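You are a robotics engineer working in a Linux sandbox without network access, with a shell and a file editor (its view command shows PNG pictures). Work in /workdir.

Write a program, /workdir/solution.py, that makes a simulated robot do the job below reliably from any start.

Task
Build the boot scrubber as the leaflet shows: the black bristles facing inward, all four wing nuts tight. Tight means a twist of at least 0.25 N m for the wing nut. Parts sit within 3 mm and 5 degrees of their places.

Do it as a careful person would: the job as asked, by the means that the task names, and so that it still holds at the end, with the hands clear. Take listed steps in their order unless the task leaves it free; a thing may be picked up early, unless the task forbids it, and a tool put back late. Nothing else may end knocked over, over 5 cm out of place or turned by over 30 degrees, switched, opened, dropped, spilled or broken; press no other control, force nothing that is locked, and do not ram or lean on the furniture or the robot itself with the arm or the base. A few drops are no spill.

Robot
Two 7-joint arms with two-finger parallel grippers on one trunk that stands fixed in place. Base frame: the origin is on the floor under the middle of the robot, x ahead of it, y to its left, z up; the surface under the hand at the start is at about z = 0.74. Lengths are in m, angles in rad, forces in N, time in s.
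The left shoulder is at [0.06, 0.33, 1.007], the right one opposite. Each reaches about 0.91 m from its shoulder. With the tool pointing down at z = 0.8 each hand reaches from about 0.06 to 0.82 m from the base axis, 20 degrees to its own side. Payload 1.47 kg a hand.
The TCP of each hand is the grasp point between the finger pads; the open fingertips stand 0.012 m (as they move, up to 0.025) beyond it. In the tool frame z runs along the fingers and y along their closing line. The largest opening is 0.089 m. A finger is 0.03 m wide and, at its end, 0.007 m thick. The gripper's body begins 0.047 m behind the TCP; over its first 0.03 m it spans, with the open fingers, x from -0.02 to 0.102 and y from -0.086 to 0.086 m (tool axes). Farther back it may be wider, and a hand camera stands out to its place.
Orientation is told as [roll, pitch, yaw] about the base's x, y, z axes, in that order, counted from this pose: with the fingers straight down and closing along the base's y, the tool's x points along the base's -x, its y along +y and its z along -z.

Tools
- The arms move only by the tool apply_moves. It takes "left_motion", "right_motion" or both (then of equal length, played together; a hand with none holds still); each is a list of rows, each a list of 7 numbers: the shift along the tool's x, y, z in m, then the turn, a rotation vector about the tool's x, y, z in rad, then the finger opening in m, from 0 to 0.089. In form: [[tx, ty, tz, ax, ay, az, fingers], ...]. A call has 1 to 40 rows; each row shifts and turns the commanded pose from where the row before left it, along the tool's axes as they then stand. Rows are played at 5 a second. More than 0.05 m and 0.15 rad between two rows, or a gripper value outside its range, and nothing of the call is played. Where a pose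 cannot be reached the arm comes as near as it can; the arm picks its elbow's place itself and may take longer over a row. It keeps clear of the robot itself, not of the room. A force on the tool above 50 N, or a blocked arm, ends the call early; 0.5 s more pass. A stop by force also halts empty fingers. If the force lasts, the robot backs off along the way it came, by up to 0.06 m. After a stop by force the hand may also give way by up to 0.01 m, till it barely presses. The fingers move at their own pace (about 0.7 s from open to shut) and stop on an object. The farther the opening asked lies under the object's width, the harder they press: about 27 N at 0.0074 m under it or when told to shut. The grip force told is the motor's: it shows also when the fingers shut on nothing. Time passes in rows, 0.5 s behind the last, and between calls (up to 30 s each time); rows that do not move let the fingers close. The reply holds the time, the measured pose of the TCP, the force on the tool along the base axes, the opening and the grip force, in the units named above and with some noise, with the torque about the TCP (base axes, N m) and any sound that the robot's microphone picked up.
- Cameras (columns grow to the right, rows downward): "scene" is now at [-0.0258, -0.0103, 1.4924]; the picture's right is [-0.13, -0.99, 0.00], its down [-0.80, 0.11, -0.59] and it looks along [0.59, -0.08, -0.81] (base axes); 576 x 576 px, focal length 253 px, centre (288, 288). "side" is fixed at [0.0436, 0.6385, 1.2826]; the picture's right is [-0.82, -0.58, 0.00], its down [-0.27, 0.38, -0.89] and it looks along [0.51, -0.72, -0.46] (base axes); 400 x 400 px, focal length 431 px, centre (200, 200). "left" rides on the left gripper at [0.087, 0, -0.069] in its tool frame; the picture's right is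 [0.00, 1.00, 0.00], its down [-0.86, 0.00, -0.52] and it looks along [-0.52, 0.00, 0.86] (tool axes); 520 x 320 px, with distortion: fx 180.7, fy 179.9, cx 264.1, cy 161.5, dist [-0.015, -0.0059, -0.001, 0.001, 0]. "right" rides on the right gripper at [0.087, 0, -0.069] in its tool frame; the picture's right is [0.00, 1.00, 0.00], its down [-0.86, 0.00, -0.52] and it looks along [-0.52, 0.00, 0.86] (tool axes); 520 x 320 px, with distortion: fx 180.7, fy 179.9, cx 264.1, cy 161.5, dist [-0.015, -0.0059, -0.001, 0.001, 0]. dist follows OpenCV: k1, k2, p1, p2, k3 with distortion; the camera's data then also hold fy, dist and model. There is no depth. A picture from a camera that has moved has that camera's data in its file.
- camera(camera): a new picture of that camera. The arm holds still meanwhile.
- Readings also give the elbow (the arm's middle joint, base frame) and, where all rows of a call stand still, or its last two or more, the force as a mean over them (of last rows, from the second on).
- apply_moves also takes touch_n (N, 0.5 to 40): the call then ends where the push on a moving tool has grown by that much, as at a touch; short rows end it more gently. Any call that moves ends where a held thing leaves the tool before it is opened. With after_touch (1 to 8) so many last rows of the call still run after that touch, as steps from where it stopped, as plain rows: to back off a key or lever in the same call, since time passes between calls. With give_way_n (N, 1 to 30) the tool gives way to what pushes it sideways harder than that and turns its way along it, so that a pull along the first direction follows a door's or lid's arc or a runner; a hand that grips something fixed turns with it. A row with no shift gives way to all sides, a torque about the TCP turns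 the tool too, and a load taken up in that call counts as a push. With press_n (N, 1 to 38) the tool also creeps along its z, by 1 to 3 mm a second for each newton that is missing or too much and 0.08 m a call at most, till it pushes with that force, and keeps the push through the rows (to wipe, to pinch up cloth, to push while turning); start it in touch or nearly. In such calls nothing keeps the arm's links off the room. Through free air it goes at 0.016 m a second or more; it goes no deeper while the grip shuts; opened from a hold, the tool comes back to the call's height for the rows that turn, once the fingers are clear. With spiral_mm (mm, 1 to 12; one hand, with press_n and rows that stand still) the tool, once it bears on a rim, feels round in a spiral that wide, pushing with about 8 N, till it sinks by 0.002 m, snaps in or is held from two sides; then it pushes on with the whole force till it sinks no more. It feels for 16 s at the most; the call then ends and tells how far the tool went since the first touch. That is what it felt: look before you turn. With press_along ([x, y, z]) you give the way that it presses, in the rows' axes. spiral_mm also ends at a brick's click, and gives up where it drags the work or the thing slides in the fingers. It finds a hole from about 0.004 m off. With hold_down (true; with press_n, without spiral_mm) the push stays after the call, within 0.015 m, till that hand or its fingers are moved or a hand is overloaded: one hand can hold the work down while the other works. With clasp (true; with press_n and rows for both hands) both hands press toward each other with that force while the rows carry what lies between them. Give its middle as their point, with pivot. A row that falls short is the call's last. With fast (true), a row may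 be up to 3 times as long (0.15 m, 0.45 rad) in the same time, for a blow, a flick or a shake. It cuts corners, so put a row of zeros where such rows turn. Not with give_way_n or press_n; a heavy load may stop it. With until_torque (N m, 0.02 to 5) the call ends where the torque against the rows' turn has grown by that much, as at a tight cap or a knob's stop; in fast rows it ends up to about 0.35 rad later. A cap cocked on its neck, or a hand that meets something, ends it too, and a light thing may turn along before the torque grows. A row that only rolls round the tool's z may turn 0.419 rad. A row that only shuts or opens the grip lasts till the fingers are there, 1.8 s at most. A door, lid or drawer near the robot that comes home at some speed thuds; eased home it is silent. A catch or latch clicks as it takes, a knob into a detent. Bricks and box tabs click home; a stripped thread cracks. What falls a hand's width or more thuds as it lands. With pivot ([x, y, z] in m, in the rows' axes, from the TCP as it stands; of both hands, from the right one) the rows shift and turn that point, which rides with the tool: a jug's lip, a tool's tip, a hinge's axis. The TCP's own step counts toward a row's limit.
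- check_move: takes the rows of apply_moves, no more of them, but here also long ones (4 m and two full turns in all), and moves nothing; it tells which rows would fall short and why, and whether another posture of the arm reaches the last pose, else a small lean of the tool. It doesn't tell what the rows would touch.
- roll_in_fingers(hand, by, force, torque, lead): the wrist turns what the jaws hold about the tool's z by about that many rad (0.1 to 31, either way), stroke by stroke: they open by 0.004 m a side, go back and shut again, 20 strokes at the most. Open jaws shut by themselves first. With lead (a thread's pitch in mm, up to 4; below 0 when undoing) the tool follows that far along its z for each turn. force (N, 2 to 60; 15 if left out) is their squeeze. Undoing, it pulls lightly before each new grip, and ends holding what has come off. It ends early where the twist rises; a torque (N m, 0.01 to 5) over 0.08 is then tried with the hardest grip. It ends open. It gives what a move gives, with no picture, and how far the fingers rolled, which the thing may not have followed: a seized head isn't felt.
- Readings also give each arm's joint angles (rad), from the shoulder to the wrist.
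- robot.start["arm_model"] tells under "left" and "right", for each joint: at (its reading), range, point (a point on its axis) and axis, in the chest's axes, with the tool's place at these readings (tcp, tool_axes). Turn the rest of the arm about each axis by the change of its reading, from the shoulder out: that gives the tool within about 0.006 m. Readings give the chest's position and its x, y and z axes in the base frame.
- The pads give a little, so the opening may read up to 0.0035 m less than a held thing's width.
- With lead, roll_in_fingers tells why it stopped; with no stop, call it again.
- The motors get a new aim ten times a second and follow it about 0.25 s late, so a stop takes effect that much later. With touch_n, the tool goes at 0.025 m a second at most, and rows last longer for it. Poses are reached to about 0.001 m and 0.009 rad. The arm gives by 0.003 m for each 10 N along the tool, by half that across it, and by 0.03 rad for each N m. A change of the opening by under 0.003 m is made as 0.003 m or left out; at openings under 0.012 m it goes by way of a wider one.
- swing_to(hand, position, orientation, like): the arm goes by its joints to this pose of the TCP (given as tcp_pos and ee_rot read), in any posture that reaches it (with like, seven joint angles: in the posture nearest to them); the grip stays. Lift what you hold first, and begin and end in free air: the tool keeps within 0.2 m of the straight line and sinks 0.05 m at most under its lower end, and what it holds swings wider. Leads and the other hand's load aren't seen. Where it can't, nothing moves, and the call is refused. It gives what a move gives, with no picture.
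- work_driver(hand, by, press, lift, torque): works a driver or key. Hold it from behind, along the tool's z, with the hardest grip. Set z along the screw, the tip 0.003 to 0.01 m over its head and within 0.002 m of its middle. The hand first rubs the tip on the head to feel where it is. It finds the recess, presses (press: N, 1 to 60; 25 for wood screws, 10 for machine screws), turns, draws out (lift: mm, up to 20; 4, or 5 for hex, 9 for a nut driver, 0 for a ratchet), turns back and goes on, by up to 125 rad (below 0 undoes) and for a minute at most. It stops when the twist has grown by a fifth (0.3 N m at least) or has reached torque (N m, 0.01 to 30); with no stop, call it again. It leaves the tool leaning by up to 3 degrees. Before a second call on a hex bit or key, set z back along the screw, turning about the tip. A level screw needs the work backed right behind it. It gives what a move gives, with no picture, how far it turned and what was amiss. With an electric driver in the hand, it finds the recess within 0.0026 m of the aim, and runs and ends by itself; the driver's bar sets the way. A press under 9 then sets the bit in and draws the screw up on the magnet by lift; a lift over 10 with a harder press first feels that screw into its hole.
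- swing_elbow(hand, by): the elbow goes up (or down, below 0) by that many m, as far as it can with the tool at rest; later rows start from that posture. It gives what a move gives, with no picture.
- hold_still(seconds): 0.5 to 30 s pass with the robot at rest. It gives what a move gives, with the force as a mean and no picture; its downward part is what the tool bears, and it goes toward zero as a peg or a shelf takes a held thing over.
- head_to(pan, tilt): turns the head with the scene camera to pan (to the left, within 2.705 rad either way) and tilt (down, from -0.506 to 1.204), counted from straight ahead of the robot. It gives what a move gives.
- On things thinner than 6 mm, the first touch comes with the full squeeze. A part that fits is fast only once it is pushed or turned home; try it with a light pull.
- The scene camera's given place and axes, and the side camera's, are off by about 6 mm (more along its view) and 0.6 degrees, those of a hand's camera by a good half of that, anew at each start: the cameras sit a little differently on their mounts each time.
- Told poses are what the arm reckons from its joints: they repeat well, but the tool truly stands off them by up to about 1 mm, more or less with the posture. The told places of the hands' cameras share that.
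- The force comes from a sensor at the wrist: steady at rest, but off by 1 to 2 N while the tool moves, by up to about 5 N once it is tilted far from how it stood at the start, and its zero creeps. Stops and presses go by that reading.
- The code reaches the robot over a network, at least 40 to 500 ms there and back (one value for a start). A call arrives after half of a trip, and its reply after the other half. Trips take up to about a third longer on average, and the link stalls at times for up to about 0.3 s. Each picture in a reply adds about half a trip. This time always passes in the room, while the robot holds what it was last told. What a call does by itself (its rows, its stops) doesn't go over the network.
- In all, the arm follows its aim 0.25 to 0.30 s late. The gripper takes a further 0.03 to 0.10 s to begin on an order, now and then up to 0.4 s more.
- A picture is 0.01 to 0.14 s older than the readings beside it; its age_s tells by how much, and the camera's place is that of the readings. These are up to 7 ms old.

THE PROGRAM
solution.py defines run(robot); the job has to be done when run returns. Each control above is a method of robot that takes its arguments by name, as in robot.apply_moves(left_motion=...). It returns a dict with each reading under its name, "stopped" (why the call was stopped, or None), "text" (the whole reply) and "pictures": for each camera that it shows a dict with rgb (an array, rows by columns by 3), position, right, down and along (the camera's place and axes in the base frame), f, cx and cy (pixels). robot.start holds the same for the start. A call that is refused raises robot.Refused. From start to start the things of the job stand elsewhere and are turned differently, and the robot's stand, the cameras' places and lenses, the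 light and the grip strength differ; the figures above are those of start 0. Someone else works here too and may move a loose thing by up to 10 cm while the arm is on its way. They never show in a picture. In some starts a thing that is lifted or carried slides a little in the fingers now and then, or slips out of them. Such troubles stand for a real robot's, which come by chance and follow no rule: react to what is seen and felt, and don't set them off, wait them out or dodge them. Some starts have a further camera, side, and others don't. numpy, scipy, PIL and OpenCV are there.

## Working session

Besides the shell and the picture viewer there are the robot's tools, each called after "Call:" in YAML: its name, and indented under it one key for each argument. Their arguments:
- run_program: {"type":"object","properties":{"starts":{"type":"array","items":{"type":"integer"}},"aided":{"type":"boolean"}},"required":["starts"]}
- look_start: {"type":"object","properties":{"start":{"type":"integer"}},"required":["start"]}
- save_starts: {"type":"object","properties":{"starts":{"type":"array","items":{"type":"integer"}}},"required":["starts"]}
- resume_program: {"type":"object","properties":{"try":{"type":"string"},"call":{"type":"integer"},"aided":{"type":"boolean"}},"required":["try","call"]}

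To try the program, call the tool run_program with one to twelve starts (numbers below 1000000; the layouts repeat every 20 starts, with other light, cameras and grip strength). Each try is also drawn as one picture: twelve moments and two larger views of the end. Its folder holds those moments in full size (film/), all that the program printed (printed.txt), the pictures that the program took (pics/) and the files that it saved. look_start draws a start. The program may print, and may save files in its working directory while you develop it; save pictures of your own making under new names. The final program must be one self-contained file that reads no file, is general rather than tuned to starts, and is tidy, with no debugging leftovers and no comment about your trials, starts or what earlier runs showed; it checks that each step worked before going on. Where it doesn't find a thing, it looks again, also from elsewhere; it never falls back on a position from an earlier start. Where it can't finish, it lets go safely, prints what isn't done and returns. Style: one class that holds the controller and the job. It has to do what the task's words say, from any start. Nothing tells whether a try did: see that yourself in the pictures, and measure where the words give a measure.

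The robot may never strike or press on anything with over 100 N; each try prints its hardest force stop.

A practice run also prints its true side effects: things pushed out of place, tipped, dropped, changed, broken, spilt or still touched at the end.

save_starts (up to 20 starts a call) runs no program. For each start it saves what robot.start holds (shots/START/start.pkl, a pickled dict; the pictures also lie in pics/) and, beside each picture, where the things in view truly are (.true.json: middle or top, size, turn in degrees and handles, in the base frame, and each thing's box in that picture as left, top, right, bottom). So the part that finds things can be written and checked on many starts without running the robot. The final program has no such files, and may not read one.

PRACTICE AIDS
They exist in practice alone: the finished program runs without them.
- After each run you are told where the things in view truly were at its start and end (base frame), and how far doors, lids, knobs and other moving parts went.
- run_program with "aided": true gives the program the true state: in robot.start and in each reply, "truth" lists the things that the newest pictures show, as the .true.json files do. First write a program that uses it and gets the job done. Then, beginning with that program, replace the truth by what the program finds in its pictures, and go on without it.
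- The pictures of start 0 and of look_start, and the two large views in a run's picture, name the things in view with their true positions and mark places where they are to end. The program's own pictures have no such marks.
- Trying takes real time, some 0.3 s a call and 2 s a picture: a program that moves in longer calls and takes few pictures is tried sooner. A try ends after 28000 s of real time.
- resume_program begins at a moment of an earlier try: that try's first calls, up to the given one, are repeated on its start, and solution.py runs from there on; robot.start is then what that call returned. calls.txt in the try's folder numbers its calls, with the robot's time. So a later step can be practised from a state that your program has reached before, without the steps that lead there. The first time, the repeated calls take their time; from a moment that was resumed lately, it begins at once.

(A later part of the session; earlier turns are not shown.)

```bash
cd /workdir/dev; sed -n 1,520p sol.py
```

```text
"""Builds the boot scrubber: sole brushes, mud bar, side brushes, then four wing nuts."""
import functools
import itertools
from types import SimpleNamespace as Record

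import cv2
import numpy as np
from scipy import ndimage
from scipy.optimize import least_squares
from scipy.spatial import KDTree
from scipy.spatial.transform import Rotation

TABLE = 0.74                        # height of the bench top
SIDE = {"left": 1, "right": -1}
OTHER = {"left": "right", "right": "left"}
UP = np.array([0.0, 0.0, 1.0])
HAND_DOWN = np.diag([-1.0, 1.0, -1.0])
CAMERA = np.array([0.087, 0.0, -0.069])         # a hand's camera, in the tool's axes

# How surfaces look. Bare steel is METAL where it mirrors the sky and MIRROR where it mirrors the bench.
BENCH, WOOD, FIBRE, BLACK, METAL, MIRROR, PLATE, ORANGE, PAPER, ROOM, UNSEEN = range(11)
# look, share; then against the bench: log brightness, spread; redness, its slope, spread; yellowness, spread
TINTS = [
    (BENCH, 0.8, 0.0, 0.16, 1.0, -0.35, 0.07, 0.0, 0.011),
    (BENCH, 0.2, -0.6, 0.45, 1.2, -0.35, 0.18, 0.0, 0.022),
    (WOOD, 0.5, 0.48, 0.17, 0.97, -1.2, 0.19, 0.058, 0.021),
    (WOOD, 0.3, -0.4, 0.4, 1.76, -0.65, 0.2, 0.067, 0.02),
    (WOOD, 0.2, -1.2, 0.35, 2.45, -0.55, 0.3, 0.096, 0.05),
    (FIBRE, 1.0, -0.65, 0.4, 1.85, -0.75, 0.28, 0.125, 0.046),
    (BLACK, 0.8, -2.0, 0.45, 0.1, 0.0, 0.22, 0.0, 0.04),
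    (BLACK, 0.2, -1.2, 0.5, 0.8, 0.0, 0.5, 0.0, 0.05),
    (METAL, 0.55, 0.5, 0.3, 0.08, -0.1, 0.17, 0.008, 0.015),
    (METAL, 0.45, -0.5, 0.5, 0.15, 0.0, 0.25, 0.04, 0.04),
    (MIRROR, 0.8, -0.65, 0.4, 1.1, -1.0, 0.4, 0.01, 0.027),
    (MIRROR, 0.2, -1.0, 0.5, 0.2, 0.0, 0.35, 0.06, 0.05),
    (PLATE, 0.85, -0.45, 0.35, -0.14, 0.0, 0.14, 0.092, 0.032),
    (PLATE, 0.15, -2.0, 0.5, 0.1, 0.0, 0.35, 0.09, 0.08),
    (ORANGE, 0.9, -0.05, 0.3, 1.42, -0.75, 0.18, 0.0, 0.018),
    (ORANGE, 0.1, -1.7, 0.35, 2.1, 0.0, 0.5, -0.1, 0.08),
    (PAPER, 0.6, 0.6, 0.25, 0.09, -0.1, 0.1, 0.02, 0.012),
    (PAPER, 0.4, -0.5, 0.6, 0.35, 0.1, 0.4, 0.035, 0.03),
]


# ---------------------------------------------------------------- poses

def spin(rotation_vector):
    if np.ndim(rotation_vector) == 1:
        return cv2.Rodrigues(np.array(rotation_vector, float))[0]
    return Rotation.from_rotvec(rotation_vector).as_matrix()


def pose(point=(0, 0, 0), axes=np.eye(3)):
    result = np.eye(4)
    result[:3, :3], result[:3, 3] = axes, point
    return result


def flat(x, y, z, yaw=0.0):
    return pose((x, y, z), spin(UP * yaw))


def shifted(place, by):
    return pose(place[:3, 3] + by, place[:3, :3])


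def nudged(place, change):
    """The pose shifted by change[:3] and turned by change[3:], both in its own axes."""
    return place @ pose(change[:3], spin(change[3:6]))


def carry(place, points):
    return points @ place[:3, :3].T + place[:3, 3]


def unit(vectors):
    return vectors / (np.linalg.norm(vectors, axis=-1, keepdims=True) + 1e-12)


def inverse(place):
    return pose(-place[:3, 3] @ place[:3, :3], place[:3, :3].T)


def tilt(place):
    return np.arccos(np.clip(place[2, 2], -1, 1))


def wrap(angle):
    return (angle + np.pi) % (2 * np.pi) - np.pi


def swing(start, end):
    """The smallest rotation vector that takes one direction to another."""
    normal = start[[1, 2, 0]] * end[[2, 0, 1]] - start[[2, 0, 1]] * end[[1, 2, 0]]
    return unit(normal) * np.arctan2(np.linalg.norm(normal), start @ end)


def gap(a, b):
    """Distance and angle between two poses."""
    cosine = (np.trace(a[:3, :3].T @ b[:3, :3]) - 1) / 2
    return np.linalg.norm(a[:3, 3] - b[:3, 3]), np.arccos(np.clip(cosine, -1, 1))


# ---------------------------------------------------------------- shapes (drawn in mm)

def prism(outline, low, high, look, order=(0, 1, 2), crisp=True):
    """A convex solid: the outline swept from low to high, its axes then put in that order."""
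    n = len(outline)
    corners = np.array([(*q, z) for z in (low, high) for q in outline])[:, order] / 1000
    faces = [list(range(n)), list(range(n, 2 * n))]
    faces += [[i, (i + 1) % n, (i + 1) % n + n, i + n] for i in range(n)]
    first = corners[[face[:3] for face in faces]]
    normals = unit(np.cross(first[:, 1] - first[:, 0], first[:, 2] - first[:, 1]))
    normals *= np.sign(((first[:, 0] - corners.mean(0)) * normals).sum(1))[:, None]
    edges = [edge for i in range(n) for edge in (
        (i, (i + 1) % n, 0, i + 2), (i + n, (i + 1) % n + n, 1, i + 2), (i, i + n, i + 2, (i - 1) % n + 2))]
    wire = np.vstack([np.linspace(corners[a], corners[b], 2 + int(np.linalg.norm(corners[a] - corners[b]) / 0.02))
                      for a, b, _, _ in edges])
    return Record(corners=corners, faces=faces, edges=edges, wire=np.unique(wire, axis=0), normals=normals,
                  offsets=(normals * first[:, 0]).sum(1), look=look, crisp=crisp)


def block(x, y, z, look, crisp=True):
    return prism([(x[0], y[0]), (x[1], y[0]), (x[1], y[1]), (x[0], y[1])], *z, look, crisp=crisp)


def rod(x, y, radius, z, look, crisp=True, sides=16):
    angles = np.arange(sides) * 2 * np.pi / sides
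    return prism(np.c_[x + radius * np.cos(angles), y + radius * np.sin(angles)], *z, look, crisp=crisp)


def moved(solid, place):
    normals = solid.normals @ place[:3, :3].T
    return Record(**{**vars(solid), "corners": carry(place, solid.corners), "wire": carry(place, solid.wire),
                     "normals": normals, "offsets": solid.offsets + normals @ place[:3, 3]})


def depth_in(solid, points):
    return (solid.offsets - points @ solid.normals.T).min(-1)


def hidden(points, eye, solids):
    """Which of the points the solids hide from the eye."""
    sight = eye - points
    start = points + unit(sight) * 0.0006
    result = np.zeros(len(points), bool)
    for solid in solids:
        rate = sight @ solid.normals.T + 1e-12
        crossing = (solid.offsets - start @ solid.normals.T) / rate
        result |= np.where(rate < 0, crossing, 0).max(1) < np.where(rate > 0, crossing, 1).min(1)
    return result


def skin(solids, spacing):
    """Evenly spread surface points with their normals, areas and looks."""
    rows = []
    for solid in solids:
        for face, normal in zip(solid.faces, solid.normals):
            ring = solid.corners[face]
            along = unit(ring[1] - ring[0])
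            basis = np.array([along, np.cross(normal, along)])
            plane = (ring - ring[0]) @ basis.T
            size = np.ptp(plane, axis=0)
            counts = np.maximum(np.round(size / spacing), 1).astype(int)
            grid = plane.min(0) + (np.indices(counts).reshape(2, -1).T + 0.5) * size / counts
            points = ring[0] + grid @ basis
            keep = depth_in(solid, points) > -1e-6
            for other in solids:
                if other is not solid:
                    keep &= depth_in(other, points + normal * 0.0002) < 0
            rows += [(*q, *normal, np.prod(size / counts), solid.look) for q in points[keep]]
    rows = np.array(rows, np.float32)
    return Record(points=rows[:, :3], normals=rows[:, 3:6], areas=rows[:, 6], looks=rows[:, 7].astype(int))


def seams(solids, spacing):
    """Points along the crisp edges, with the edges' directions and their two faces' normals."""
    rows, creased = [], []
    for solid in (solid for solid in solids if solid.crisp):
        for a, b, one, two in solid.edges:
            start, step = solid.corners[a], solid.corners[b] - solid.corners[a]
            length = np.linalg.norm(step)
            count = max(round(length / spacing), int(length > 0.001))
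            rows += [(start + step * (i + 0.5) / count, unit(step), solid.normals[one], solid.normals[two])
                     for i in range(count)]
            creased += [solid.look != PLATE and solid.normals[one] @ solid.normals[two] < 0.3] * count
    points, tangents, one, two = np.array(rows).reshape(-1, 4, 3).transpose(1, 0, 2)
    return Record(points=points, tangents=tangents, faces=np.array([one, two]), creased=np.array(creased))


def shape(solids, spacing, seam_spacing=0.004, rolls=(0,)):
    """A thing's model. rolls are the angles about its x, in degrees, at which it can lie on the bench."""
    corners = np.vstack([solid.corners for solid in solids])
    return Record(solids=solids, corners=corners, middle=(corners.min(0) + corners.max(0)) / 2,
                  size=np.ptp(corners, axis=0), skin=skin(solids, spacing), seams=seams(solids, seam_spacing),
                  cloud=np.vstack([corners, skin(solids, max(spacing / 3, 0.005)).points]), sights=None,
                  hull=[block(*zip(corners.min(0) * 1000, corners.max(0) * 1000), BLACK)],
                  attitudes=spin(np.outer(np.radians(rolls), (1, 0, 0))))


def make_shapes():
    """The things on the bench. Each has x along its length and stands on z = 0."""
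    both = (-1, 1)
    frame = [block((-124.8, 99.6), (-134.5, 134.5), (3, 11.3), PLATE),
             block((-99, 75), (-110, 110), (0, 3), PLATE, False)]
    for a, b in itertools.product(both, both):
        frame += [rod(74 * a, 31 * b, 3, (11, 32), METAL, sides=8),
                  rod(65 * a, 105 * b, 9.7, (11, 51), PLATE, sides=12),
                  rod(65 * a, 105 * b, 3.5, (51, 108), METAL, sides=8),
                  block(sorted((-110 + 4 * a, -110 + 11 * a)), sorted((59 * b, 79 * b)), (11, 39), PLATE)]
    frame += [block((-114, -106), sorted((72 * b, 79 * b)), (11, 39), PLATE, False) for b in both]
    sole = [block((-90, 90), (-25, 25), (0, 18), WOOD), block((-57, 57), (-22, 22), (18, 42), FIBRE, False)]
    sole += [rod(74 * a, 0, 4.35, (-0.05, 18.05), BLACK) for a in both]
    side = [block((-90, 90), (-14, 14), (0, 40), WOOD), block((-45, 45), (14, 42), (3, 37), BLACK, False)]
    side += [rod(65 * a, 0, 4.35, (-0.05, 40.05), BLACK) for a in both]
    wing = np.array([(6, 10), (11, 18.5), (14, 20.5), (18, 21), (20.5, 15), (17, 8), (9, 3)])
    nut = [rod(0, 0, 9, (0, 10), METAL), rod(0, 0, 4, (-0.05, 10.05), BLACK, sides=12)]
    nut += [prism(wing * (a, 1), -2, 2, METAL, (0, 2, 1)) for a in both]
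    board = [block((-115, 115), (-25, 25), (0, 8), ORANGE)]
    board += [rod(x, 0, 3, (8, 17), ORANGE, False, 6) for x in (-90, -30, 30, 90)]
    rest = [block((-50, 50), sorted((4 * a, 25 * a)), (0, 16), ORANGE) for a in both]
    bar = [block((-70, 70), (-3, 3), (0, 45), METAL)]
    stocked = rest + [block((-70, 70), (-3, 3), (4, 49), METAL)]
    leaflet = [prism([(0, 0), (135, 265), (137, 264), (2, 0)], -210, 210, PAPER, (2, 0, 1))]
    return {"frame": shape(frame, 0.02), "sole brush": shape(sole, 0.011, rolls=(0, 90, 180)),
            "side brush": shape(side, 0.011, rolls=(0, 90, -90)),
            "mud bar": shape(bar, 0.008, rolls=(0, 90)),
            "wing nut": shape(nut, 0.0028, 0.002, rolls=(0, 90, 123)), "peg board": shape(board, 0.013),
            "rest": shape(rest, 0.011), "rest with bar": shape(stocked, 0.009), "leaflet": shape(leaflet, 0.03, 0.01),
            "hand brush": shape([block((-170, 170), (-40, 40), (0, 80), UNSEEN)], 0.03)}


SHAPES = make_shapes()


def fingertip(width):
    """How far the fingers reach beyond the TCP at that opening."""
    return np.sqrt(0.055 ** 2 - (0.035465 - (0.0889 - width) / 2) ** 2) - 0.030039


def finger_solids(width):
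    tip, inner = fingertip(width) * 1000, width * 500
    outlines = [[(0, 0), (7, 0), (7, -17), (0, -17)], [(0, -17), (11, -17), (11, -42), (0, -42)],
                [(0, -42), (14, -40), (42, -74), (42, -95), (3, -95)]]
    return [prism((np.array(outline) + (inner, tip)) * (side, 1), -half, half, BLACK, (2, 0, 1))
            for outline, half in zip(outlines, (14, 15, 16)) for side in (-1, 1)]


@functools.lru_cache(None)
def hand_solids(millimetres):
    """The fingers at that opening, then knuckles, palm, camera, body and wrist, in the tool's axes."""
    tip, inner, outer = fingertip(millimetres / 1000) * 1000, millimetres / 2, 57 + millimetres / 3
    knuckle = np.array([(inner + 14, -38), (outer - 6, -59), (outer, -70), (outer, -95), (inner, -95)]) + (0, tip)
    return [*finger_solids(millimetres / 1000),
            *(prism(knuckle * (side, 1), -14, 14, BLACK, (2, 0, 1)) for side in (-1, 1)),
            block((-22, 22), (-54, 54), (-80, -46), BLACK), block((60, 110), (-27, 27), (-115, -53), BLACK),
            block((-44, 70), (-56, 56), (-190, -80), BLACK), block((-64, 64), (-64, 64), (-310, -190), BLACK)]


def hand_points(opening):
    return np.vstack([solid.wire for solid in hand_solids(round(1000 * opening))])


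# ---------------------------------------------------------------- pictures

def make_view(name, picture, correction):
    """A picture, freed of lens distortion, with its camera. The told place is kept apart from the corrected one."""
    left, _, right = np.linalg.svd(np.array([picture["right"], picture["down"], picture["along"]], float).T)
    told = pose(picture["position"], left @ right)
    focal = np.array([picture["f"], picture.get("fy", picture["f"])])
    centre = np.array([picture["cx"], picture["cy"]]) - 0.5
    rgb = picture["rgb"].astype(np.float32)
    matrix = np.array([[focal[0], 0, centre[0]], [0, focal[1], centre[1]], [0, 0, 1]])
    maps = cv2.initUndistortRectifyMap(matrix, np.array(picture.get("dist", np.zeros(5)), float), None, matrix,
                                       rgb.shape[1::-1], cv2.CV_32FC1)
    rgb = cv2.remap(rgb, *maps, cv2.INTER_CUBIC, borderMode=cv2.BORDER_REPLICATE).clip(0, 255)
    return Record(name=name, rgb=rgb, told=told, place=nudged(told, correction), focal=focal, centre=centre,
                  tints=None, screens=[], blind=np.zeros(rgb.shape[:2], np.uint8))


def project(view, points, place=None):
    place = view.place if place is None else place
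    local = (points - place[:3, 3]) @ place[:3, :3]
    return local[..., :2] / np.maximum(local[..., 2:], 0.005) * view.focal + view.centre


def ground(view, pixels, height):
    """Where the rays of these pixels come to that height."""
    rays = ((pixels - view.centre) / view.focal) @ view.place[:3, :2].T + view.place[:3, 2]
    return view.place[:3, 3] + rays * ((height - view.place[2, 3]) / np.minimum(rays[..., 2], -0.02))[..., None]


def sample(image, pixels, blend=cv2.INTER_LINEAR):
    """The image at a table of pixels, 0 outside it."""
    return cv2.remap(image, pixels.astype(np.float32), None, blend)


def paint(image, view, solid, place, value):
    """Fills the solid's outline in the image."""
    points = carry(place, solid.wire)
    points = points[(points - view.place[:3, 3]) @ view.place[:3, 2] > 0.02]
    if len(points) > 2:
        pixels = np.round(project(view, points) * 4).astype(np.int32)
        cv2.fillConvexPoly(image, cv2.convexHull(pixels), int(value), shift=2)


def mask_hand(view, tool, width):
    """Marks the part of a hand camera's picture that the hand itself fills."""
    view.screens = [(hand_solids(round(width * 1000))[:6], tool)]
    for solid in view.screens[0][0]:
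        paint(view.blind, view, solid, tool, 1)
    view.blind[-14:] = 1
    view.blind = cv2.dilate(view.blind, np.ones((3, 3), np.uint8))


def expected_looks(view, bench, things):
    """What each pixel should show if the things are where they are believed to be."""
    looks = np.full(view.blind.shape, ROOM, np.uint8)
    paint(looks, view, bench, np.eye(4), BENCH)
    layers = []
    for thing in things:
        for solid in SHAPES[thing.kind].solids:
            corners = carry(thing.place, solid.corners)
            distance = np.linalg.norm(corners.mean(0) - view.place[:3, 3])
            layers.append((corners[:, 2].max() > TABLE + 0.013, -distance, solid, thing.place))
    for *_, solid, place in sorted(layers, key=lambda layer: layer[:2]):
        paint(looks, view, solid, place, solid.look)
    looks[view.blind > 0] = UNSEEN
    return looks


def find_edges(view, model, place, reach, screens=()):
    """Pairs the model's visible edge points with the picture's edges, up to reach pixels off."""
    eye = carry(inverse(place), view.place[:3, 3])
    facing = (model.seams.faces * unit(eye - model.seams.points)).sum(2)
    keep = (facing[0] * facing[1] < 0) | ((facing.min(0) > 0.15) & model.seams.creased)
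    keep[keep] = ~hidden(model.seams.points[keep], eye, model.solids)
    points, tangents = model.seams.points[keep], model.seams.tangents[keep]
    world = carry(place, points)
    pixels = project(view, world)
    along = unit(project(view, carry(place, points + tangents * 0.0005)) - pixels)
    keep = (world - view.place[:3, 3]) @ view.place[:3, 2] > 0.02
    keep &= np.all((pixels > 5) & (pixels < np.array(view.blind.shape[::-1]) - (6, 14)), 1)
    framed = keep.sum()
    for solids, stand in view.screens + [(SHAPES[other.kind].solids, other.place) for other in screens]:
        back = inverse(stand)
        keep &= ~hidden(carry(back, world), carry(back, view.place[:3, 3]), solids)
    if not keep.any():
        return None
    points, pixels, along = points[keep], pixels[keep], along[keep]
    across = along[:, ::-1] * (1, -1)
    steps = np.arange(-reach - 1.5, reach + 1.51, 0.25)
    line = pixels[:, None] + across[:, None] * steps[:, None]
    profile = np.mean([sample(view.rgb, line + along[:, None] * k, cv2.INTER_CUBIC) for k in (-0.7, 0, 0.7)], 0)
    slope = ndimage.gaussian_filter1d(profile, 2.2, axis=1, order=1) * 4
    strength = np.linalg.norm(slope, axis=2)
    peak = (strength >= np.roll(strength, 1, 1)) & (strength > np.roll(strength, -1, 1)) & (abs(steps) <= reach)
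    best = (strength * peak * np.exp(-(steps / reach) ** 2)).argmax(1)
    rows = np.arange(len(best))
    before, top, after = (strength[rows, np.clip(best + k, 0, len(steps) - 1)] for k in (-1, 0, 1))
    offset = steps[best] + 0.125 * (before - after) / np.minimum(before - 2 * top + after, -1e-6)
    weight = np.clip((top / np.sqrt(profile[rows, best].mean(1).clip(0) + 20) - 0.4) / 1.2, 0, 1) * peak[rows, best]
    return Record(view=view, points=points, pixels=pixels + across * offset[:, None] * peak[rows, best, None],
                  across=across, weight=weight, rising=np.sign(slope[rows, best].sum(1)), framed=framed)


def fit_edges(views, model, place, spread, reaches=(4, 2.5, 1.5), screens=(), mount=None, in_sight=0.0):
    """Fits a pose to the edges in the views. spread is how far each of its six parts may be off.

    With mount = (correction, spread) the camera's place on its mount is fitted too. Gives the pose, the share of
    its visible edge points that the pictures bear out, and the camera's correction. The share is marked down where
    the screens leave less than in_sight of the edges to be seen.
    """
    correction, mount_spread = mount or (np.zeros(6), np.zeros(6))
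    spreads = np.r_[spread, mount_spread, 0.2]
    free = spreads > 0
    change = np.zeros(13)

    def spell_out(values):
        change[free] = values * spreads[free]
        return nudged(place, change)

    def misses(values):
        now = spell_out(values)
        return np.concatenate([
            ((project(e.view, carry(now, e.points), nudged(e.view.told, correction + change[6:12]) if mount else None)
              - e.pixels) * e.across).sum(1) + change[12] * e.rising for e in edges])

    def cost(values):
        miss = misses(values)
        return np.r_[weight * np.sign(miss) * np.sqrt(np.log1p((miss / softness) ** 2)), values]

    values, support = np.zeros(free.sum()), 0.0
    for reach in reaches:
        edges = [find_edges(view, model, spell_out(values), reach, screens) for view in views]
        edges = [e for e in edges if e]
        if not edges:
            break
        weight, softness = np.concatenate([e.weight for e in edges]), reach / 3
        values = least_squares(cost, values, method="lm", diff_step=None, xtol=1e-3, ftol=1e-4, max_nfev=150).x
        borne_out = (abs(misses(values)) < 0.8) & (weight > 0.1)
        support = borne_out.sum() / max(len(borne_out), in_sight * sum(e.framed for e in edges), 15 * len(views))
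        if mount:
            for view in views:
                view.place = nudged(view.told, correction + change[6:12])
    return spell_out(values), support, correction + change[6:12]


# ---------------------------------------------------------------- finding things

INSIDE, HALO = 150, 60              # points by which a pose is judged, on the thing and beside it


def colours(view):
    """Log brightness, red over blue and green over blue of every pixel."""
    logs = np.log(cv2.GaussianBlur(view.rgb, (0, 0), 0.7) + 6)
    return logs.mean(2), logs[..., 0] - logs[..., 2], logs[..., 1] - logs[..., 2]


def against_bench(view, expected):
    """Brightness, redness and yellowness of every pixel, measured against the bench round it."""
    light, red, green = colours(view)
    warm = (red > 0.22) & (light > 3.0)
    if (warm & (expected == BENCH)).sum() > 500:
        warm &= expected == BENCH
    usual, abstain = [], np.indices(warm[4::8, 4::8].shape).sum(0) % 3 * 9 - 9     # evens out in a median
    for values, fallback in ((light, 4.6), (red, 0.56), (green - 0.6 * red, 0.0)):
        middle = np.median(values[warm]) if warm.any() else fallback
        coarse = np.where(warm[4::8, 4::8], values[4::8, 4::8], middle + abstain)
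        coarse = ndimage.gaussian_filter(ndimage.median_filter(coarse, 13), 1.5)
        usual.append(cv2.resize(coarse.astype(np.float32), warm.shape[::-1]))
    return light - usual[0], red / np.maximum(usual[1], 0.25), green - 0.6 * red - usual[2]


def tint_odds(view, expected):
    """The log likelihood of each look at every pixel."""
    light, redness, yellow = against_bench(view, expected)
    tints = list(TINTS)
    if (expected == PLATE).sum() > 300:
        light1, red1, yellow1 = (np.median(c[expected == PLATE]) for c in (light, redness, yellow))
        tints.append((PLATE, 1.0, light1, 0.35, red1, 0.0, 0.14, yellow1, 0.025))
    odds = np.full((UNSEEN + 1, *light.shape), 0.5, np.float32)
    for look, share, light1, spread1, red1, slope, spread2, yellow1, spread3 in tints:
        off = ((light - light1) / spread1) ** 2 + ((redness - red1 - slope * (light - light1)) / spread2) ** 2
        off = 1 / (1 + (off + ((yellow - yellow1) / spread3) ** 2) / 5) ** 2
        odds[look] += share / (spread1 * spread2 * spread3) * off * off
    grain = cv2.GaussianBlur(abs(light - cv2.GaussianBlur(light, (0, 0), 1.5)), (0, 0), 2.5)
    odds[FIBRE] *= np.clip(grain / 0.05, 0.3, 2) ** 2
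    odds[ROOM] = odds[[BLACK, METAL, PLATE, PAPER]].max(0)
    return np.log(odds)


def evidence(view, model, bench, things):
    """For each look of the model: how much better it explains a pixel than what is known already."""
    expected = expected_looks(view, bench, things)
    if view.tints is None:
        view.tints = tint_odds(view, expected)
    known = np.take_along_axis(view.tints, expected[None].astype(int), 0)[0]
    known = np.where(expected == METAL, np.maximum(known, view.tints[MIRROR]), known)
    border = cv2.morphologyEx(expected, cv2.MORPH_GRADIENT, np.ones((5, 5), np.uint8)) > 0
    ceiling = np.where(border | (expected == ROOM) | (expected == PAPER), 0.8, 3)
    gains = np.zeros((PAPER + 1, *expected.shape), np.float32)
    for look in {*model.skin.looks, *[MIRROR] * (METAL in model.skin.looks)}:
        gains[look] = np.clip(view.tints[look] - known, -3, ceiling) * (expected != UNSEEN)
    gains[:, [0, -1]] = gains[:, :, [0, -1]] = 0
    return Record(view=view, gains=gains)


def sights(model, directions=300):
    """For viewing directions all round: an even choice of the skin points seen, and a halo just beside them."""
    if model.sights is None:
        steps = np.arange(directions)
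        height, angle = 1 - (2 * steps + 1) / directions, steps * np.pi * (3 - 5 ** 0.5)
        rays = np.c_[np.sqrt(1 - height ** 2)[:, None] * np.c_[np.cos(angle), np.sin(angle)], height]
        hide = model.skin
        beside = hide.points + hide.normals * (0.003 + model.size[0] / 25)
        chosen, areas = [], []
        for ray in rays:
            seen = hide.areas * np.maximum(hide.normals @ ray, 0)
            seen[seen > 0] *= ~hidden(hide.points[seen > 0], ray * 10, model.solids)
            clear = ~hidden(beside - ray, ray * 1000, model.solids) * (1.01 - abs(hide.normals @ ray))
            chosen.append(np.r_[spread_over(seen, INSIDE), spread_over(clear, HALO) + len(beside)])
            areas.append(seen.sum() / INSIDE)
        chosen = np.array(chosen)
        model.sights = Record(rays=rays.astype(np.float32), chosen=chosen % len(beside), areas=np.array(areas),
                              points=np.vstack([hide.points, beside]).astype(np.float32)[chosen])
    return model.sights


def spread_over(weights, count):
    total = np.cumsum(weights)
    return np.searchsorted(total, (np.arange(count) + 0.5) / count * total[-1])


def match(clues, model, places, distances):
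    """How well each pose explains the pictures: the summed gain, and the area it was summed over."""
    table, total, covered = sights(model), 0, 0
    axes, origins = places[:, :3, :3].astype(np.float32), places[:, :3, 3].astype(np.float32)
    for clue, usual in zip(clues, distances):
        camera = clue.view.place.astype(np.float32)
        eye = np.einsum("nij,ni->nj", axes, camera[:3, 3] - origins) - model.middle.astype(np.float32)
        sight = unit(eye)
        direction = (sight @ table.rays.T).argmax(1)
        chosen = table.chosen[direction]
        points = table.points[direction] @ (axes.transpose(0, 2, 1) @ camera[:3, :3])
        points += ((origins - camera[:3, 3]) @ camera[:3, :3])[:, None]
        looks = model.skin.looks[chosen]
        if METAL in model.skin.looks:
            rise = (2 * (sight @ model.skin.normals.T) * (axes[:, 2] @ model.skin.normals.T)
                    - (sight * axes[:, 2]).sum(1)[:, None])
            mirrors = (np.take_along_axis(rise, chosen, 1) < -0.05) & (np.arange(INSIDE + HALO) < INSIDE)
            looks = np.where((looks == METAL) & mirrors, MIRROR, looks)
        depth = np.maximum(points[..., 2], 0.005)
        pixel = [(points[..., k] / depth * float(clue.view.focal[k]) + float(clue.view.centre[k] + 0.5))
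                 .clip(0, clue.gains.shape[2 - k] - 1).astype(np.int32) for k in (0, 1)]
        gains = clue.gains[looks, pixel[1], pixel[0]]
        area = table.areas[direction] * (usual / np.linalg.norm(eye, axis=1)) ** 2
        total += (gains[:, :INSIDE].sum(1) - gains[:, INSIDE:].clip(0).sum(1) * INSIDE / HALO) * area
        covered += (gains[:, :INSIDE] != 0).sum(1) * area
    return total, covered
```

```bash
cd /workdir/dev; sed -n 520,900p sol.py
```

```text
    return total, covered


def likeness(clues, model, place):
    """How much better than what is known already the model at that pose explains the colours in its outline."""
    gain, area = match(clues, model, place[None], np.ones(len(clues)))
    return gain[0] / (area[0] + 1e-9)


def guess_places(clues, model, attitudes, floors, near, radius, rng):
    """Poses in those attitudes, on those floors, each with a point of its skin on a pixel that favours it."""
    count = len(attitudes)
    axes = Rotation.from_rotvec(np.outer(rng.uniform(0, 2 * np.pi, count), UP)).as_matrix() @ attitudes
    heights = floors - (axes[:, 2] @ model.corners.T).min(1)
    spots = []
    for clue in clues:
        best = cv2.blur(clue.gains.max(0), (2, 2))
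        pixels = np.argwhere(best > 1.2)[:, ::-1]
        inside = np.linalg.norm(ground(clue.view, pixels, near[2])[:, :2] - near[:2], axis=1) < radius
        if inside.sum() > 3:
            spots.append((clue.view, pixels[inside]))
    if not spots:
        return np.zeros((0, 4, 4))
    candidates = rng.integers(len(model.skin.points), size=(count, 4))
    facing = np.einsum("nj,nkj->nk", axes[:, 2], model.skin.normals[candidates]).argmax(1)
    anchors = np.einsum("nij,nj->ni", axes, model.skin.points[candidates[np.arange(count), facing]])
    places = np.tile(np.eye(4), (count, 1, 1))
    places[:, :3, :3] = axes
    for k, (view, pixels) in enumerate(spots):
        part = slice(k, None, len(spots))
        chosen = pixels[rng.integers(len(pixels), size=len(heights[part]))]
        places[part, :3, 3] = ground(view, chosen, heights[part] + anchors[part, 2]) - anchors[part]
    return places


def climb(clues, model, places, freedom, rng, lines=40):
    """Improves the best of the poses by ever smaller random steps; freedom holds the six step sizes."""
    middle = np.median(places[:, :3, 3], axis=0)
    distances = [np.linalg.norm(clue.view.place[:3, 3] - middle) for clue in clues]
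    marks = np.concatenate([match(clues, model, places[k:k + 2000], distances)[0] for k in range(0, len(places), 2000)])
    brood = 8 * np.count_nonzero(freedom)
    for scale in 0.72 ** np.arange(10):
        places = places[np.argsort(-marks)[:max(3, round(lines * scale))]]
        steps = rng.normal(size=(len(places), brood, 6)) * freedom * scale
        steps *= rng.random(steps.shape) < 0.6
        steps[:, 0] = 0
        steps, young = steps.reshape(-1, 6), np.repeat(places, brood, 0)
        centres = young[:, :3, :3] @ model.middle + young[:, :3, 3] + steps[:, :3]
        young[:, :3, :3] = spin(np.outer(steps[:, 5], UP)) @ young[:, :3, :3] @ spin(steps[:, 3:] * (1, 1, 0))
        young[:, :3, 3] = centres - young[:, :3, :3] @ model.middle
        sunk = TABLE - 0.002 - (young[:, 2, :3] @ model.corners.T).min(1) - young[:, 2, 3]
        young[:, 2, 3] += np.maximum(sunk, 0)
        marks, areas = match(clues, model, young, distances)
        best = marks.reshape(-1, brood).argmax(1) + brood * np.arange(len(places))
        places, marks, areas = young[best], marks[best], areas[best]
    best = marks.argmax()
    return Record(place=places[best], mark=marks[best] / len(clues) * 1e6, quality=marks[best] / (areas[best] + 1e-9))


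def locate(views, model, near, radius, bench, others, rng, floors, loose=False):
    """The best pose for the model round a point: upright on one of the floors or, if loose, in any way."""
    count = 8000 if loose else 3000
    clues = [evidence(view, model, bench, others) for view in views]
    attitudes, floors = np.tile(np.eye(3), (count, 1, 1)), rng.choice(floors, count)
    step, turn = model.size[0] / 12, 0.2 if model.size[0] > 0.1 else 0.5
    freedom = np.array([step, step, step / 2, 0.35, 0.6 * turn, turn]) * (1, 1, loose, loose, loose, 1)
    if loose:
        astray = rng.normal(size=(count, 3)) * (rng.random((count, 1)) < 0.4) * (0.6, 0.3, 0)
        attitudes = spin(astray) @ rng.choice(model.attitudes, count)
    places = guess_places(clues, model, attitudes, floors, near, radius, rng)
    middles = places[:, :3, :3] @ model.middle + places[:, :3, 3]
    places = places[(inside_bench(bench, middles) > 0) & ((spare_reach(middles) > 0) | (model is SHAPES["leaflet"]))]
    return climb(clues, model, places, freedom, rng) if len(places) else None


def find_hand_brush(view):
    """The pose of the red hand brush, which has no part in the job, if the picture shows it."""
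    light, red, green = colours(view)
    groups, _ = ndimage.label((red - green > 0.9) & (light > 2.8))
    sizes = np.bincount(groups.ravel(), minlength=2)[1:]
    if sizes.max() < 100:
        return None
    points = ground(view, np.argwhere(groups == 1 + sizes.argmax())[:, ::-1], TABLE + 0.06)[:, :2]
    along = np.linalg.svd(points - points.mean(0), full_matrices=False)[2][0]
    return flat(*(points.min(0) + points.max(0)) / 2, TABLE, np.arctan2(along[1], along[0]))


def inside_bench(bench, points):
    """How far within the bench's outline the points lie."""
    return (bench.offsets[2:] - points @ bench.normals[2:].T).min(-1)


def find_bench(view):
    """The bench top as a solid: the rectangle round the wood-coloured part of its plane."""
    x, y = np.meshgrid(np.arange(0, 1.4, 0.005), np.arange(-1.2, 1.2, 0.005), indexing="ij")
    light, red, _ = colours(view)
    warm = sample(((red > 0.22) & (light > 3.4)).astype(np.float32), project(view, np.dstack([x, y, x * 0 + TABLE])))
    warm = cv2.morphologyEx((warm > 0.5).astype(np.uint8), cv2.MORPH_CLOSE, np.ones((5, 5), np.uint8))
    groups, count = ndimage.label(cv2.morphologyEx(warm, cv2.MORPH_OPEN, np.ones((21, 21), np.uint8)))
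    sizes = np.bincount(groups.ravel(), minlength=2)
    top = np.isin(groups, 1 + np.flatnonzero(sizes[1:] > 0.3 * sizes[1:].max()))
    if not count:
        return None
    outline = cv2.boxPoints(cv2.minAreaRect(np.c_[x[top], y[top]].astype(np.float32) * 1000))
    outline = outline - unit(outline - outline.mean(0)) * 20.0
    return prism(outline.astype(float), TABLE * 1000 - 1, TABLE * 1000, BENCH)


# ---------------------------------------------------------------- planning

BOTH_WAYS = (0, np.pi)
FLIP = pose(axes=HAND_DOWN)
MEETING = (0.46, 0, 0.96)           # where one hand passes a part to the other
PARKED = (-0.62, -0.86, 0.0, 2.49, 0.0, 1.52, -2.2)     # the joints of an arm that is out of the way, its elbow high
SHORT = "out of reach"              # how a reply tells that the arm fell short
TOPS = {"frame": 0.012, "peg board": 0.008, "rest": 0.004}      # where other things can stand on these
THREAD = 0.008                      # how far a nut runs down its stud, from the first turn to the side brush
SPANNER, CLEAR = 0.022, 0.052       # openings at which the fingers push a nut's wings round, and pass them by
TIGHT = 0.45                        # the twist that a nut is pulled to, in N m
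# Per kind, in the order of the leaflet. seats: the poses in the frame's axes by which each place can be taken.
# entry: how far above its seat a part first meets the frame; home: from where on it is guided and may be let go.
# anchor: the point to hold it by; offsets: other places along it. tips: how far the fingertips stay above its foot.
# spare, slack: the extra opening to take it and to let it go. axes: those of its own that the fingers can close
# along, the one for mounting first. landings: tilts in degrees from which it falls upright, or a step nearer to that.
PARTS = {
    "sole brush": Record(
        seats=[[flat(0, y, 0.012, yaw) for yaw in BOTH_WAYS] for y in (-0.031, 0.031)], entry=0.020, home=0.011,
        anchor=(0, 0, 0.014), offsets=(0, 0.02, -0.02, 0.04, -0.04), tips=(0.021, 0.003), spare=0.024, slack=0.008,
        axes=(1, 2), landings=(0, 25, 45, 90, 125)),
    "mud bar": Record(
        seats=[[flat(-0.110, 0, 0.012, yaw + np.pi / 2) for yaw in BOTH_WAYS]], entry=0.050, home=0.024,
        anchor=(0, 0, 0.0225), offsets=(0, 0.018, -0.018, 0.036, -0.036), tips=(0.017, 0.026), spare=0.026,
        slack=0.008, axes=(1, 2), landings=(0,)),
    "side brush": Record(
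        seats=[[flat(0, -0.105, 0.052)], [flat(0, 0.105, 0.052, np.pi)]], entry=0.056, home=0.028,
        anchor=(0, 0.01, 0.02), offsets=(0, 0.02, -0.02, 0.068, -0.068), tips=(0.006, 0.016, 0.028), spare=0.026,
        slack=0.014, axes=(1, 2), landings=(0, 15, 30)),
    "wing nut": Record(
        seats=[[flat(x, y, 0.092 + THREAD, yaw) for yaw in np.arange(12) * np.pi / 6]
               for x in (-0.065, 0.065) for y in (-0.105, 0.105)], entry=0.008, home=0.004,
        anchor=(0, 0, 0.015), offsets=(0,), tips=(0.004, 0.007, 0.010), spare=0.014, slack=0.013,
        axes=(0, 1), landings=(0, 15, 30, 90, 140)),
}


def middle_of(thing):
    return carry(thing.place, SHAPES[thing.kind].middle)


def right_way_up(kind, place):
    """The mud bar and the side brush are the same upside down."""
    if kind in ("mud bar", "side brush") and place[2, 2] < 0:
        return place @ pose((0, 0, SHAPES[kind].size[2]), np.diag([-1.0, 1.0, -1.0]))
    return place


def laid_flat(kind, place):
    """The pose nearest to this one in which the thing lies on the bench with one of its axes plumb."""
    model, axis = SHAPES[kind], np.abs(place[2, :3]).argmax()
    axes = spin(swing(place[:3, axis] * np.sign(place[2, axis]), UP)) @ place[:3, :3]
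    level = pose(carry(place, model.middle) - axes @ model.middle, axes)
    return shifted(level, UP * (TABLE - carry(level, model.corners)[:, 2].min()))


def shoulder(hand):
    return np.array([0.06, 0.33 * SIDE[hand], 1.007])


def spare_reach(points):
    """How far within the reach of the nearer arm these points of the bench lie."""
    return 0.77 - np.min([np.linalg.norm((points - shoulder(hand))[..., :2], axis=-1) for hand in SIDE], axis=0)


def arm_terms(hand, tool):
    """The wrist's place as seen from the shoulder, the tool's lean and yaw, and the twist of the last joint."""
    wrist = carry(tool, -0.247 * UP) - shoulder(hand)
    heading, lean = np.arctan2(wrist[1], wrist[0]), swing(-UP, tool[:3, 2])
    ahead = spin(-lean) @ -tool[:3, 0]
    twist = (SIDE[hand] * (np.arctan2(ahead[1], ahead[0]) - heading) + 0.15) % (2 * np.pi) - 0.15
    return Record(wrist=wrist, radius=np.hypot(*wrist[:2]), limit=np.sqrt(max(0.642 ** 2 - wrist[2] ** 2, 0)) + 0.076,
                  outward=unit(wrist * (1, 1, 0)), lean=lean, twist=twist, yaw=heading + SIDE[hand] * twist)


def upright_tool(hand, point, twist):
    """The tool pointing down at a point, with that twist of the last joint."""
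    yaw = np.arctan2(*(point - shoulder(hand))[1::-1]) + SIDE[hand] * twist
    return pose(point, spin(UP * yaw) @ HAND_DOWN)


def strain(hand, tool):
    """How awkward a pose is for the arm; infinite where it is out of reach or would straighten the wrist."""
    arm = arm_terms(hand, tool)
    if not (0.24 < arm.radius < arm.limit and 0.1 < arm.twist < 5.9 and arm.outward[0] > 0.3
            and tool[:3, 2] @ arm.outward < 0.3 + 2 * max(arm.radius - 0.5, 0)):
        return np.inf
    return (40 * max(arm.radius - arm.limit + 0.025, 0) + 3 * max(abs(arm.twist - 3) - 2.5, 0)
            + 2 * np.linalg.norm(arm.lean) + 3 * max(-SIDE[hand] * tool[1, 3], 0))


def within_reach(hand, tool):
    arm = arm_terms(hand, tool)
    return shifted(tool, arm.outward * (np.clip(arm.radius, 0.25, arm.limit + 0.003) - arm.radius))


def eased(steps):
    """Shares of a way that set off and arrive gently, none more than 1 / steps beyond the one before."""
    count = int(np.pi / 2 * steps) + 1
    return (1 - np.cos(np.pi * np.arange(1, count + 1) / count)) / 2


def line(start, goal, step):
    """Poses on the shortest way from start to goal."""
    shift, turn = goal[:3, 3] - start[:3, 3], Rotation.from_matrix(goal[:3, :3] @ start[:3, :3].T).as_rotvec()
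    return [pose(start[:3, 3] + s * shift, spin(s * turn) @ start[:3, :3])
            for s in eased(np.divide(gap(start, goal), (step, 0.1)).max())]


def route(hand, start, goal, step, turn):
    """Poses from start to goal that keep the last joint within its range."""
    one, two = arm_terms(hand, start), arm_terms(hand, goal)
    angle = abs(two.yaw - one.yaw) + np.linalg.norm(two.lean - one.lean)
    return [pose(start[:3, 3] * (1 - s) + goal[:3, 3] * s,
                 spin(one.lean * (1 - s) + two.lean * s) @ spin(UP * (one.yaw * (1 - s) + two.yaw * s)) @ HAND_DOWN)
            for s in eased(max(gap(start, goal)[0] / step, angle / turn))]


def rows_through(start, poses, width, longest=(0.048, 0.145)):
    """Rows that lead the tool through the poses; a step that is too long for one row is split."""
    rows = []
    for a, b in zip([start, *poses], poses):
        count = int(np.divide(gap(a, b), longest).max()) + 1
        step = inverse(a) @ b
        turn = Rotation.from_matrix(step[:3, :3]).as_rotvec() / count
        rows += [[*(step[:3, 3] / count @ spin(turn * k)).tolist(), *turn.tolist(), float(np.clip(width, 0, 0.089))]
                 for k in range(count)]
    return rows


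def cloud_of(things):
    return np.vstack([carry(thing.place, SHAPES[thing.kind].cloud) for thing in things]).astype(np.float32)


def fence(bench):
    """Points on two upright planes a little beyond the bench's ends, where walls may stand."""
    x, z = np.mgrid[0:0.9:0.04, TABLE:1.3:0.04].reshape(2, -1)
    planes = [np.c_[x, (offset + 0.13 - normal[0] * x) / normal[1], z]
              for normal, offset in zip(bench.normals, bench.offsets) if abs(normal[1]) > 0.7]
    return np.vstack(planes).astype(np.float32)


def room_for(solids, place, cloud, floor=True):
    """How far the solids, put at that place, keep from the cloud's points and the bench; 0.03 at most."""
    local = carry(inverse(place).astype(np.float32), cloud)
    room = 0.03
    for solid in solids:
        low, high = solid.corners.min(0) - room, solid.corners.max(0) + room
        near = local[(local[:, 2] > low[2]) & (local[:, 2] < high[2])]
        near = near[np.all((near > low) & (near < high), 1)]
        room = min(room, -depth_in(solid, near).max(initial=-1))
        if floor:
            room = min(room, carry(place, solid.corners)[:, 2].min() - TABLE)
    return room


def crowding(tool, width, cloud):
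    """The cost of having the hand at a pose: none with room to spare, infinite where it would run into something."""
    solids = hand_solids(round(width * 1000))
    fingers, body = room_for(solids[:4], tool, cloud, False), room_for(solids[4:], tool, cloud)
    if fingers < -0.002 or body < 0.001:
        return np.inf
    return 400 * max(0.005 - fingers, 0) + 150 * max(0.015 - body, 0)


def roomiest(options, width, cloud):
    """The cheapest option once the crowding at its last pose is counted in, or None."""
    best = Record(cost=np.inf)
    for option in sorted(options, key=lambda option: option.cost)[:80]:
        if option.cost >= best.cost:
            break
        option.cost += crowding(option.poses[-1], width, cloud) / 2
        best = min(best, option, key=lambda option: option.cost)
    return best if best.cost < np.inf else None


def approaches(thing):
    """Ways to bring the hand to a thing: its pose at the pinch, the thing's axis that it closes along, a cost."""
    part, place = PARTS[thing.kind], thing.place
    leans, slides = (0, 0.2, -0.2, 0.4, -0.4), (0, 0.007, -0.007) if tilt(place) > 0.5 and 0 in part.axes else (0,)
    for axis, flip, lean, offset, slide in itertools.product(part.axes, (1, -1), leans, part.offsets, slides):
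        own = place[:3, axis] * flip
        for closing in [own] * int(abs(own[2]) < 0.72) + [unit(own * (1, 1, 0))] * int(0.08 < abs(own[2]) < 0.45):
            approach = spin(closing * lean) @ unit(closing * closing[2] - UP)
            base = pose(carry(place, np.add(part.anchor, (offset, 0, 0))),
                        np.c_[np.cross(closing, approach), closing, approach])
            cost = 45 * abs(offset) + 60 * abs(slide) + abs(lean) + 0.3 * (closing is not own)
            yield base @ pose((slide, 0, 0)), axis, cost


def squared(hold, axis, width):
    """The hold once the shutting fingers have turned that axis of the thing onto their closing line."""
    pinch = pose((0, 0, fingertip(width) - 0.008))
    turn = swing(hold[:3, axis] * np.sign(hold[1, axis]), np.array([0.0, 1.0, 0.0]))
    return pinch @ pose(axes=spin(turn)) @ inverse(pinch) @ hold


def grasps(thing):
    """The ways to take a thing: the tool's pose, the thing's pose in the shut hand, its width there, and a cost."""
    part, place = PARTS[thing.kind], thing.place
    cloud = carry(place, np.vstack([SHAPES[thing.kind].cloud, SHAPES[thing.kind].seams.points]))
    for base, axis, cost in approaches(thing):
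        local = carry(inverse(base), cloud)
        window = local[abs(local[:, 0]) < 0.015]
        corner = 0.013 * abs(base[2, 0]) + (np.ptp(window[:, 1]) / 2 + 0.01) * abs(base[2, 1])
        room = base[2, 3] - carry(base, window)[:, 2].min() - corner
        for rank, tips in enumerate(part.tips):
            tips = np.clip(room - 0.008, 0.001, tips) if tilt(place) > 0.3 and not rank else tips
            depth = (room - tips) / -base[2, 2]
            pinched = window[window[:, 2] < depth - 0.002, 1]
            width = np.ptp(pinched) if len(pinched) > 3 else 0
            if not 0.003 < width < 0.075 or axis == 0 and depth < (0.0048 if abs(base[2, 0]) > 0.1 else 0.003):
                continue
            shut = nudged(base, np.array([0, (pinched.min() + pinched.max()) / 2, depth - fingertip(width), 0, 0, 0]))
            tip, hold = pose((0, 0, fingertip(width))), squared(inverse(shut) @ place, axis, width)
            askews = (0,) if thing.kind == "wing nut" else (0, 0.18, -0.18)
            for askew, spare in itertools.product(askews, (part.spare, part.spare / 2)):
                yield Record(tool=shut @ tip @ pose(axes=spin((askew, 0, 0))) @ pose((0, 0, -0.006 * bool(askew)))
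                             @ inverse(tip), hold=hold, width=width, axis=axis, low=tips < 0.002,
                             opening=min(width + spare, 0.089), bite=depth - window[:, 2].min(),
                             cost=cost + 0.7 * rank + 8 * abs(askew) + 0.6 * (spare < part.spare))


def scoops(nut):
    """Likewise for taking a nut however it lies, any way round: the shutting fingers turn it as they like."""
    cloud, wings, hub = carry(nut.place, SHAPES[nut.kind].cloud), np.arctan2(*nut.place[1::-1, 0]), 0.018
    for yaw, lean, slide, tips in itertools.product(np.arange(16) * np.pi / 8, (0, 0.25, -0.25, 0.5, -0.5),
                                                    (0, 0.007, -0.007), (0.001, 0.006, 0.012)):
        base = pose(middle_of(nut), spin(UP * (wings + yaw)) @ spin((0, lean, 0)) @ HAND_DOWN) @ pose((slide, 0, 0))
        local = carry(inverse(base), cloud)
        depth = (base[2, 3] - cloud[:, 2].min() - tips - 0.013 * abs(base[2, 0])) / -base[2, 2]
        pinched = (abs(local[:, 0]) < 0.013) & (local[:, 2] < depth - 0.002)
        if pinched.mean() < 0.3:
            continue
        tool = base @ pose((0, (local[:, 1].min() + local[:, 1].max()) / 2, depth - fingertip(hub)))
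        cost = 5 * (1 - pinched.mean()) + abs(lean) + 80 * abs(slide) + 0.8 * abs(np.sin(2 * yaw))
        for spare in (0.014, 0.007):
            yield Record(tool=tool, hold=inverse(tool) @ nut.place, width=hub, axis=None, low=tips < 0.002, bite=0,
                         opening=np.ptp(local[:, 1]) + spare, cost=cost + 0.6 * (spare < 0.01))


# ---------------------------------------------------------------- the controller and the job

class Scrubber:
    def __init__(self, robot):
        self.robot = robot
        self.readings = dict(robot.start)
        self.rng = np.random.default_rng(0)
        self.corrections = {name: np.zeros(6) for name in ("scene", "left", "right")}
        self.bench = self.frame = None
        self.things = []                # everything believed to be on the bench; seat is set once a part is mounted
        self.frame_sure = False
        self.parked = set()
        self.misses = []                # tool poses at which a grasp came to nothing
        self.ruled_out = []             # points at which something looked like a part but could not be taken
        self.last_seen = shoulder("right")      # where a loose part was last seen; a search begins there
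        self.undone = []                # what the job still lacks, in words

    # ------------------------------------------------------------ moving

    def call(self, control, **arguments):
        reply = getattr(self.robot, control)(**arguments)
        self.readings.update(reply)
        return reply

    def tool(self, hand):
        axes = Rotation.from_euler("xyz", self.readings[hand + "_ee_rot"]).as_matrix() @ HAND_DOWN
        return pose(self.readings[hand + "_tcp_pos"], axes)

    def width(self, hand):
        return self.readings[hand + "_width"]

    def play(self, hand, rows, **options):
```

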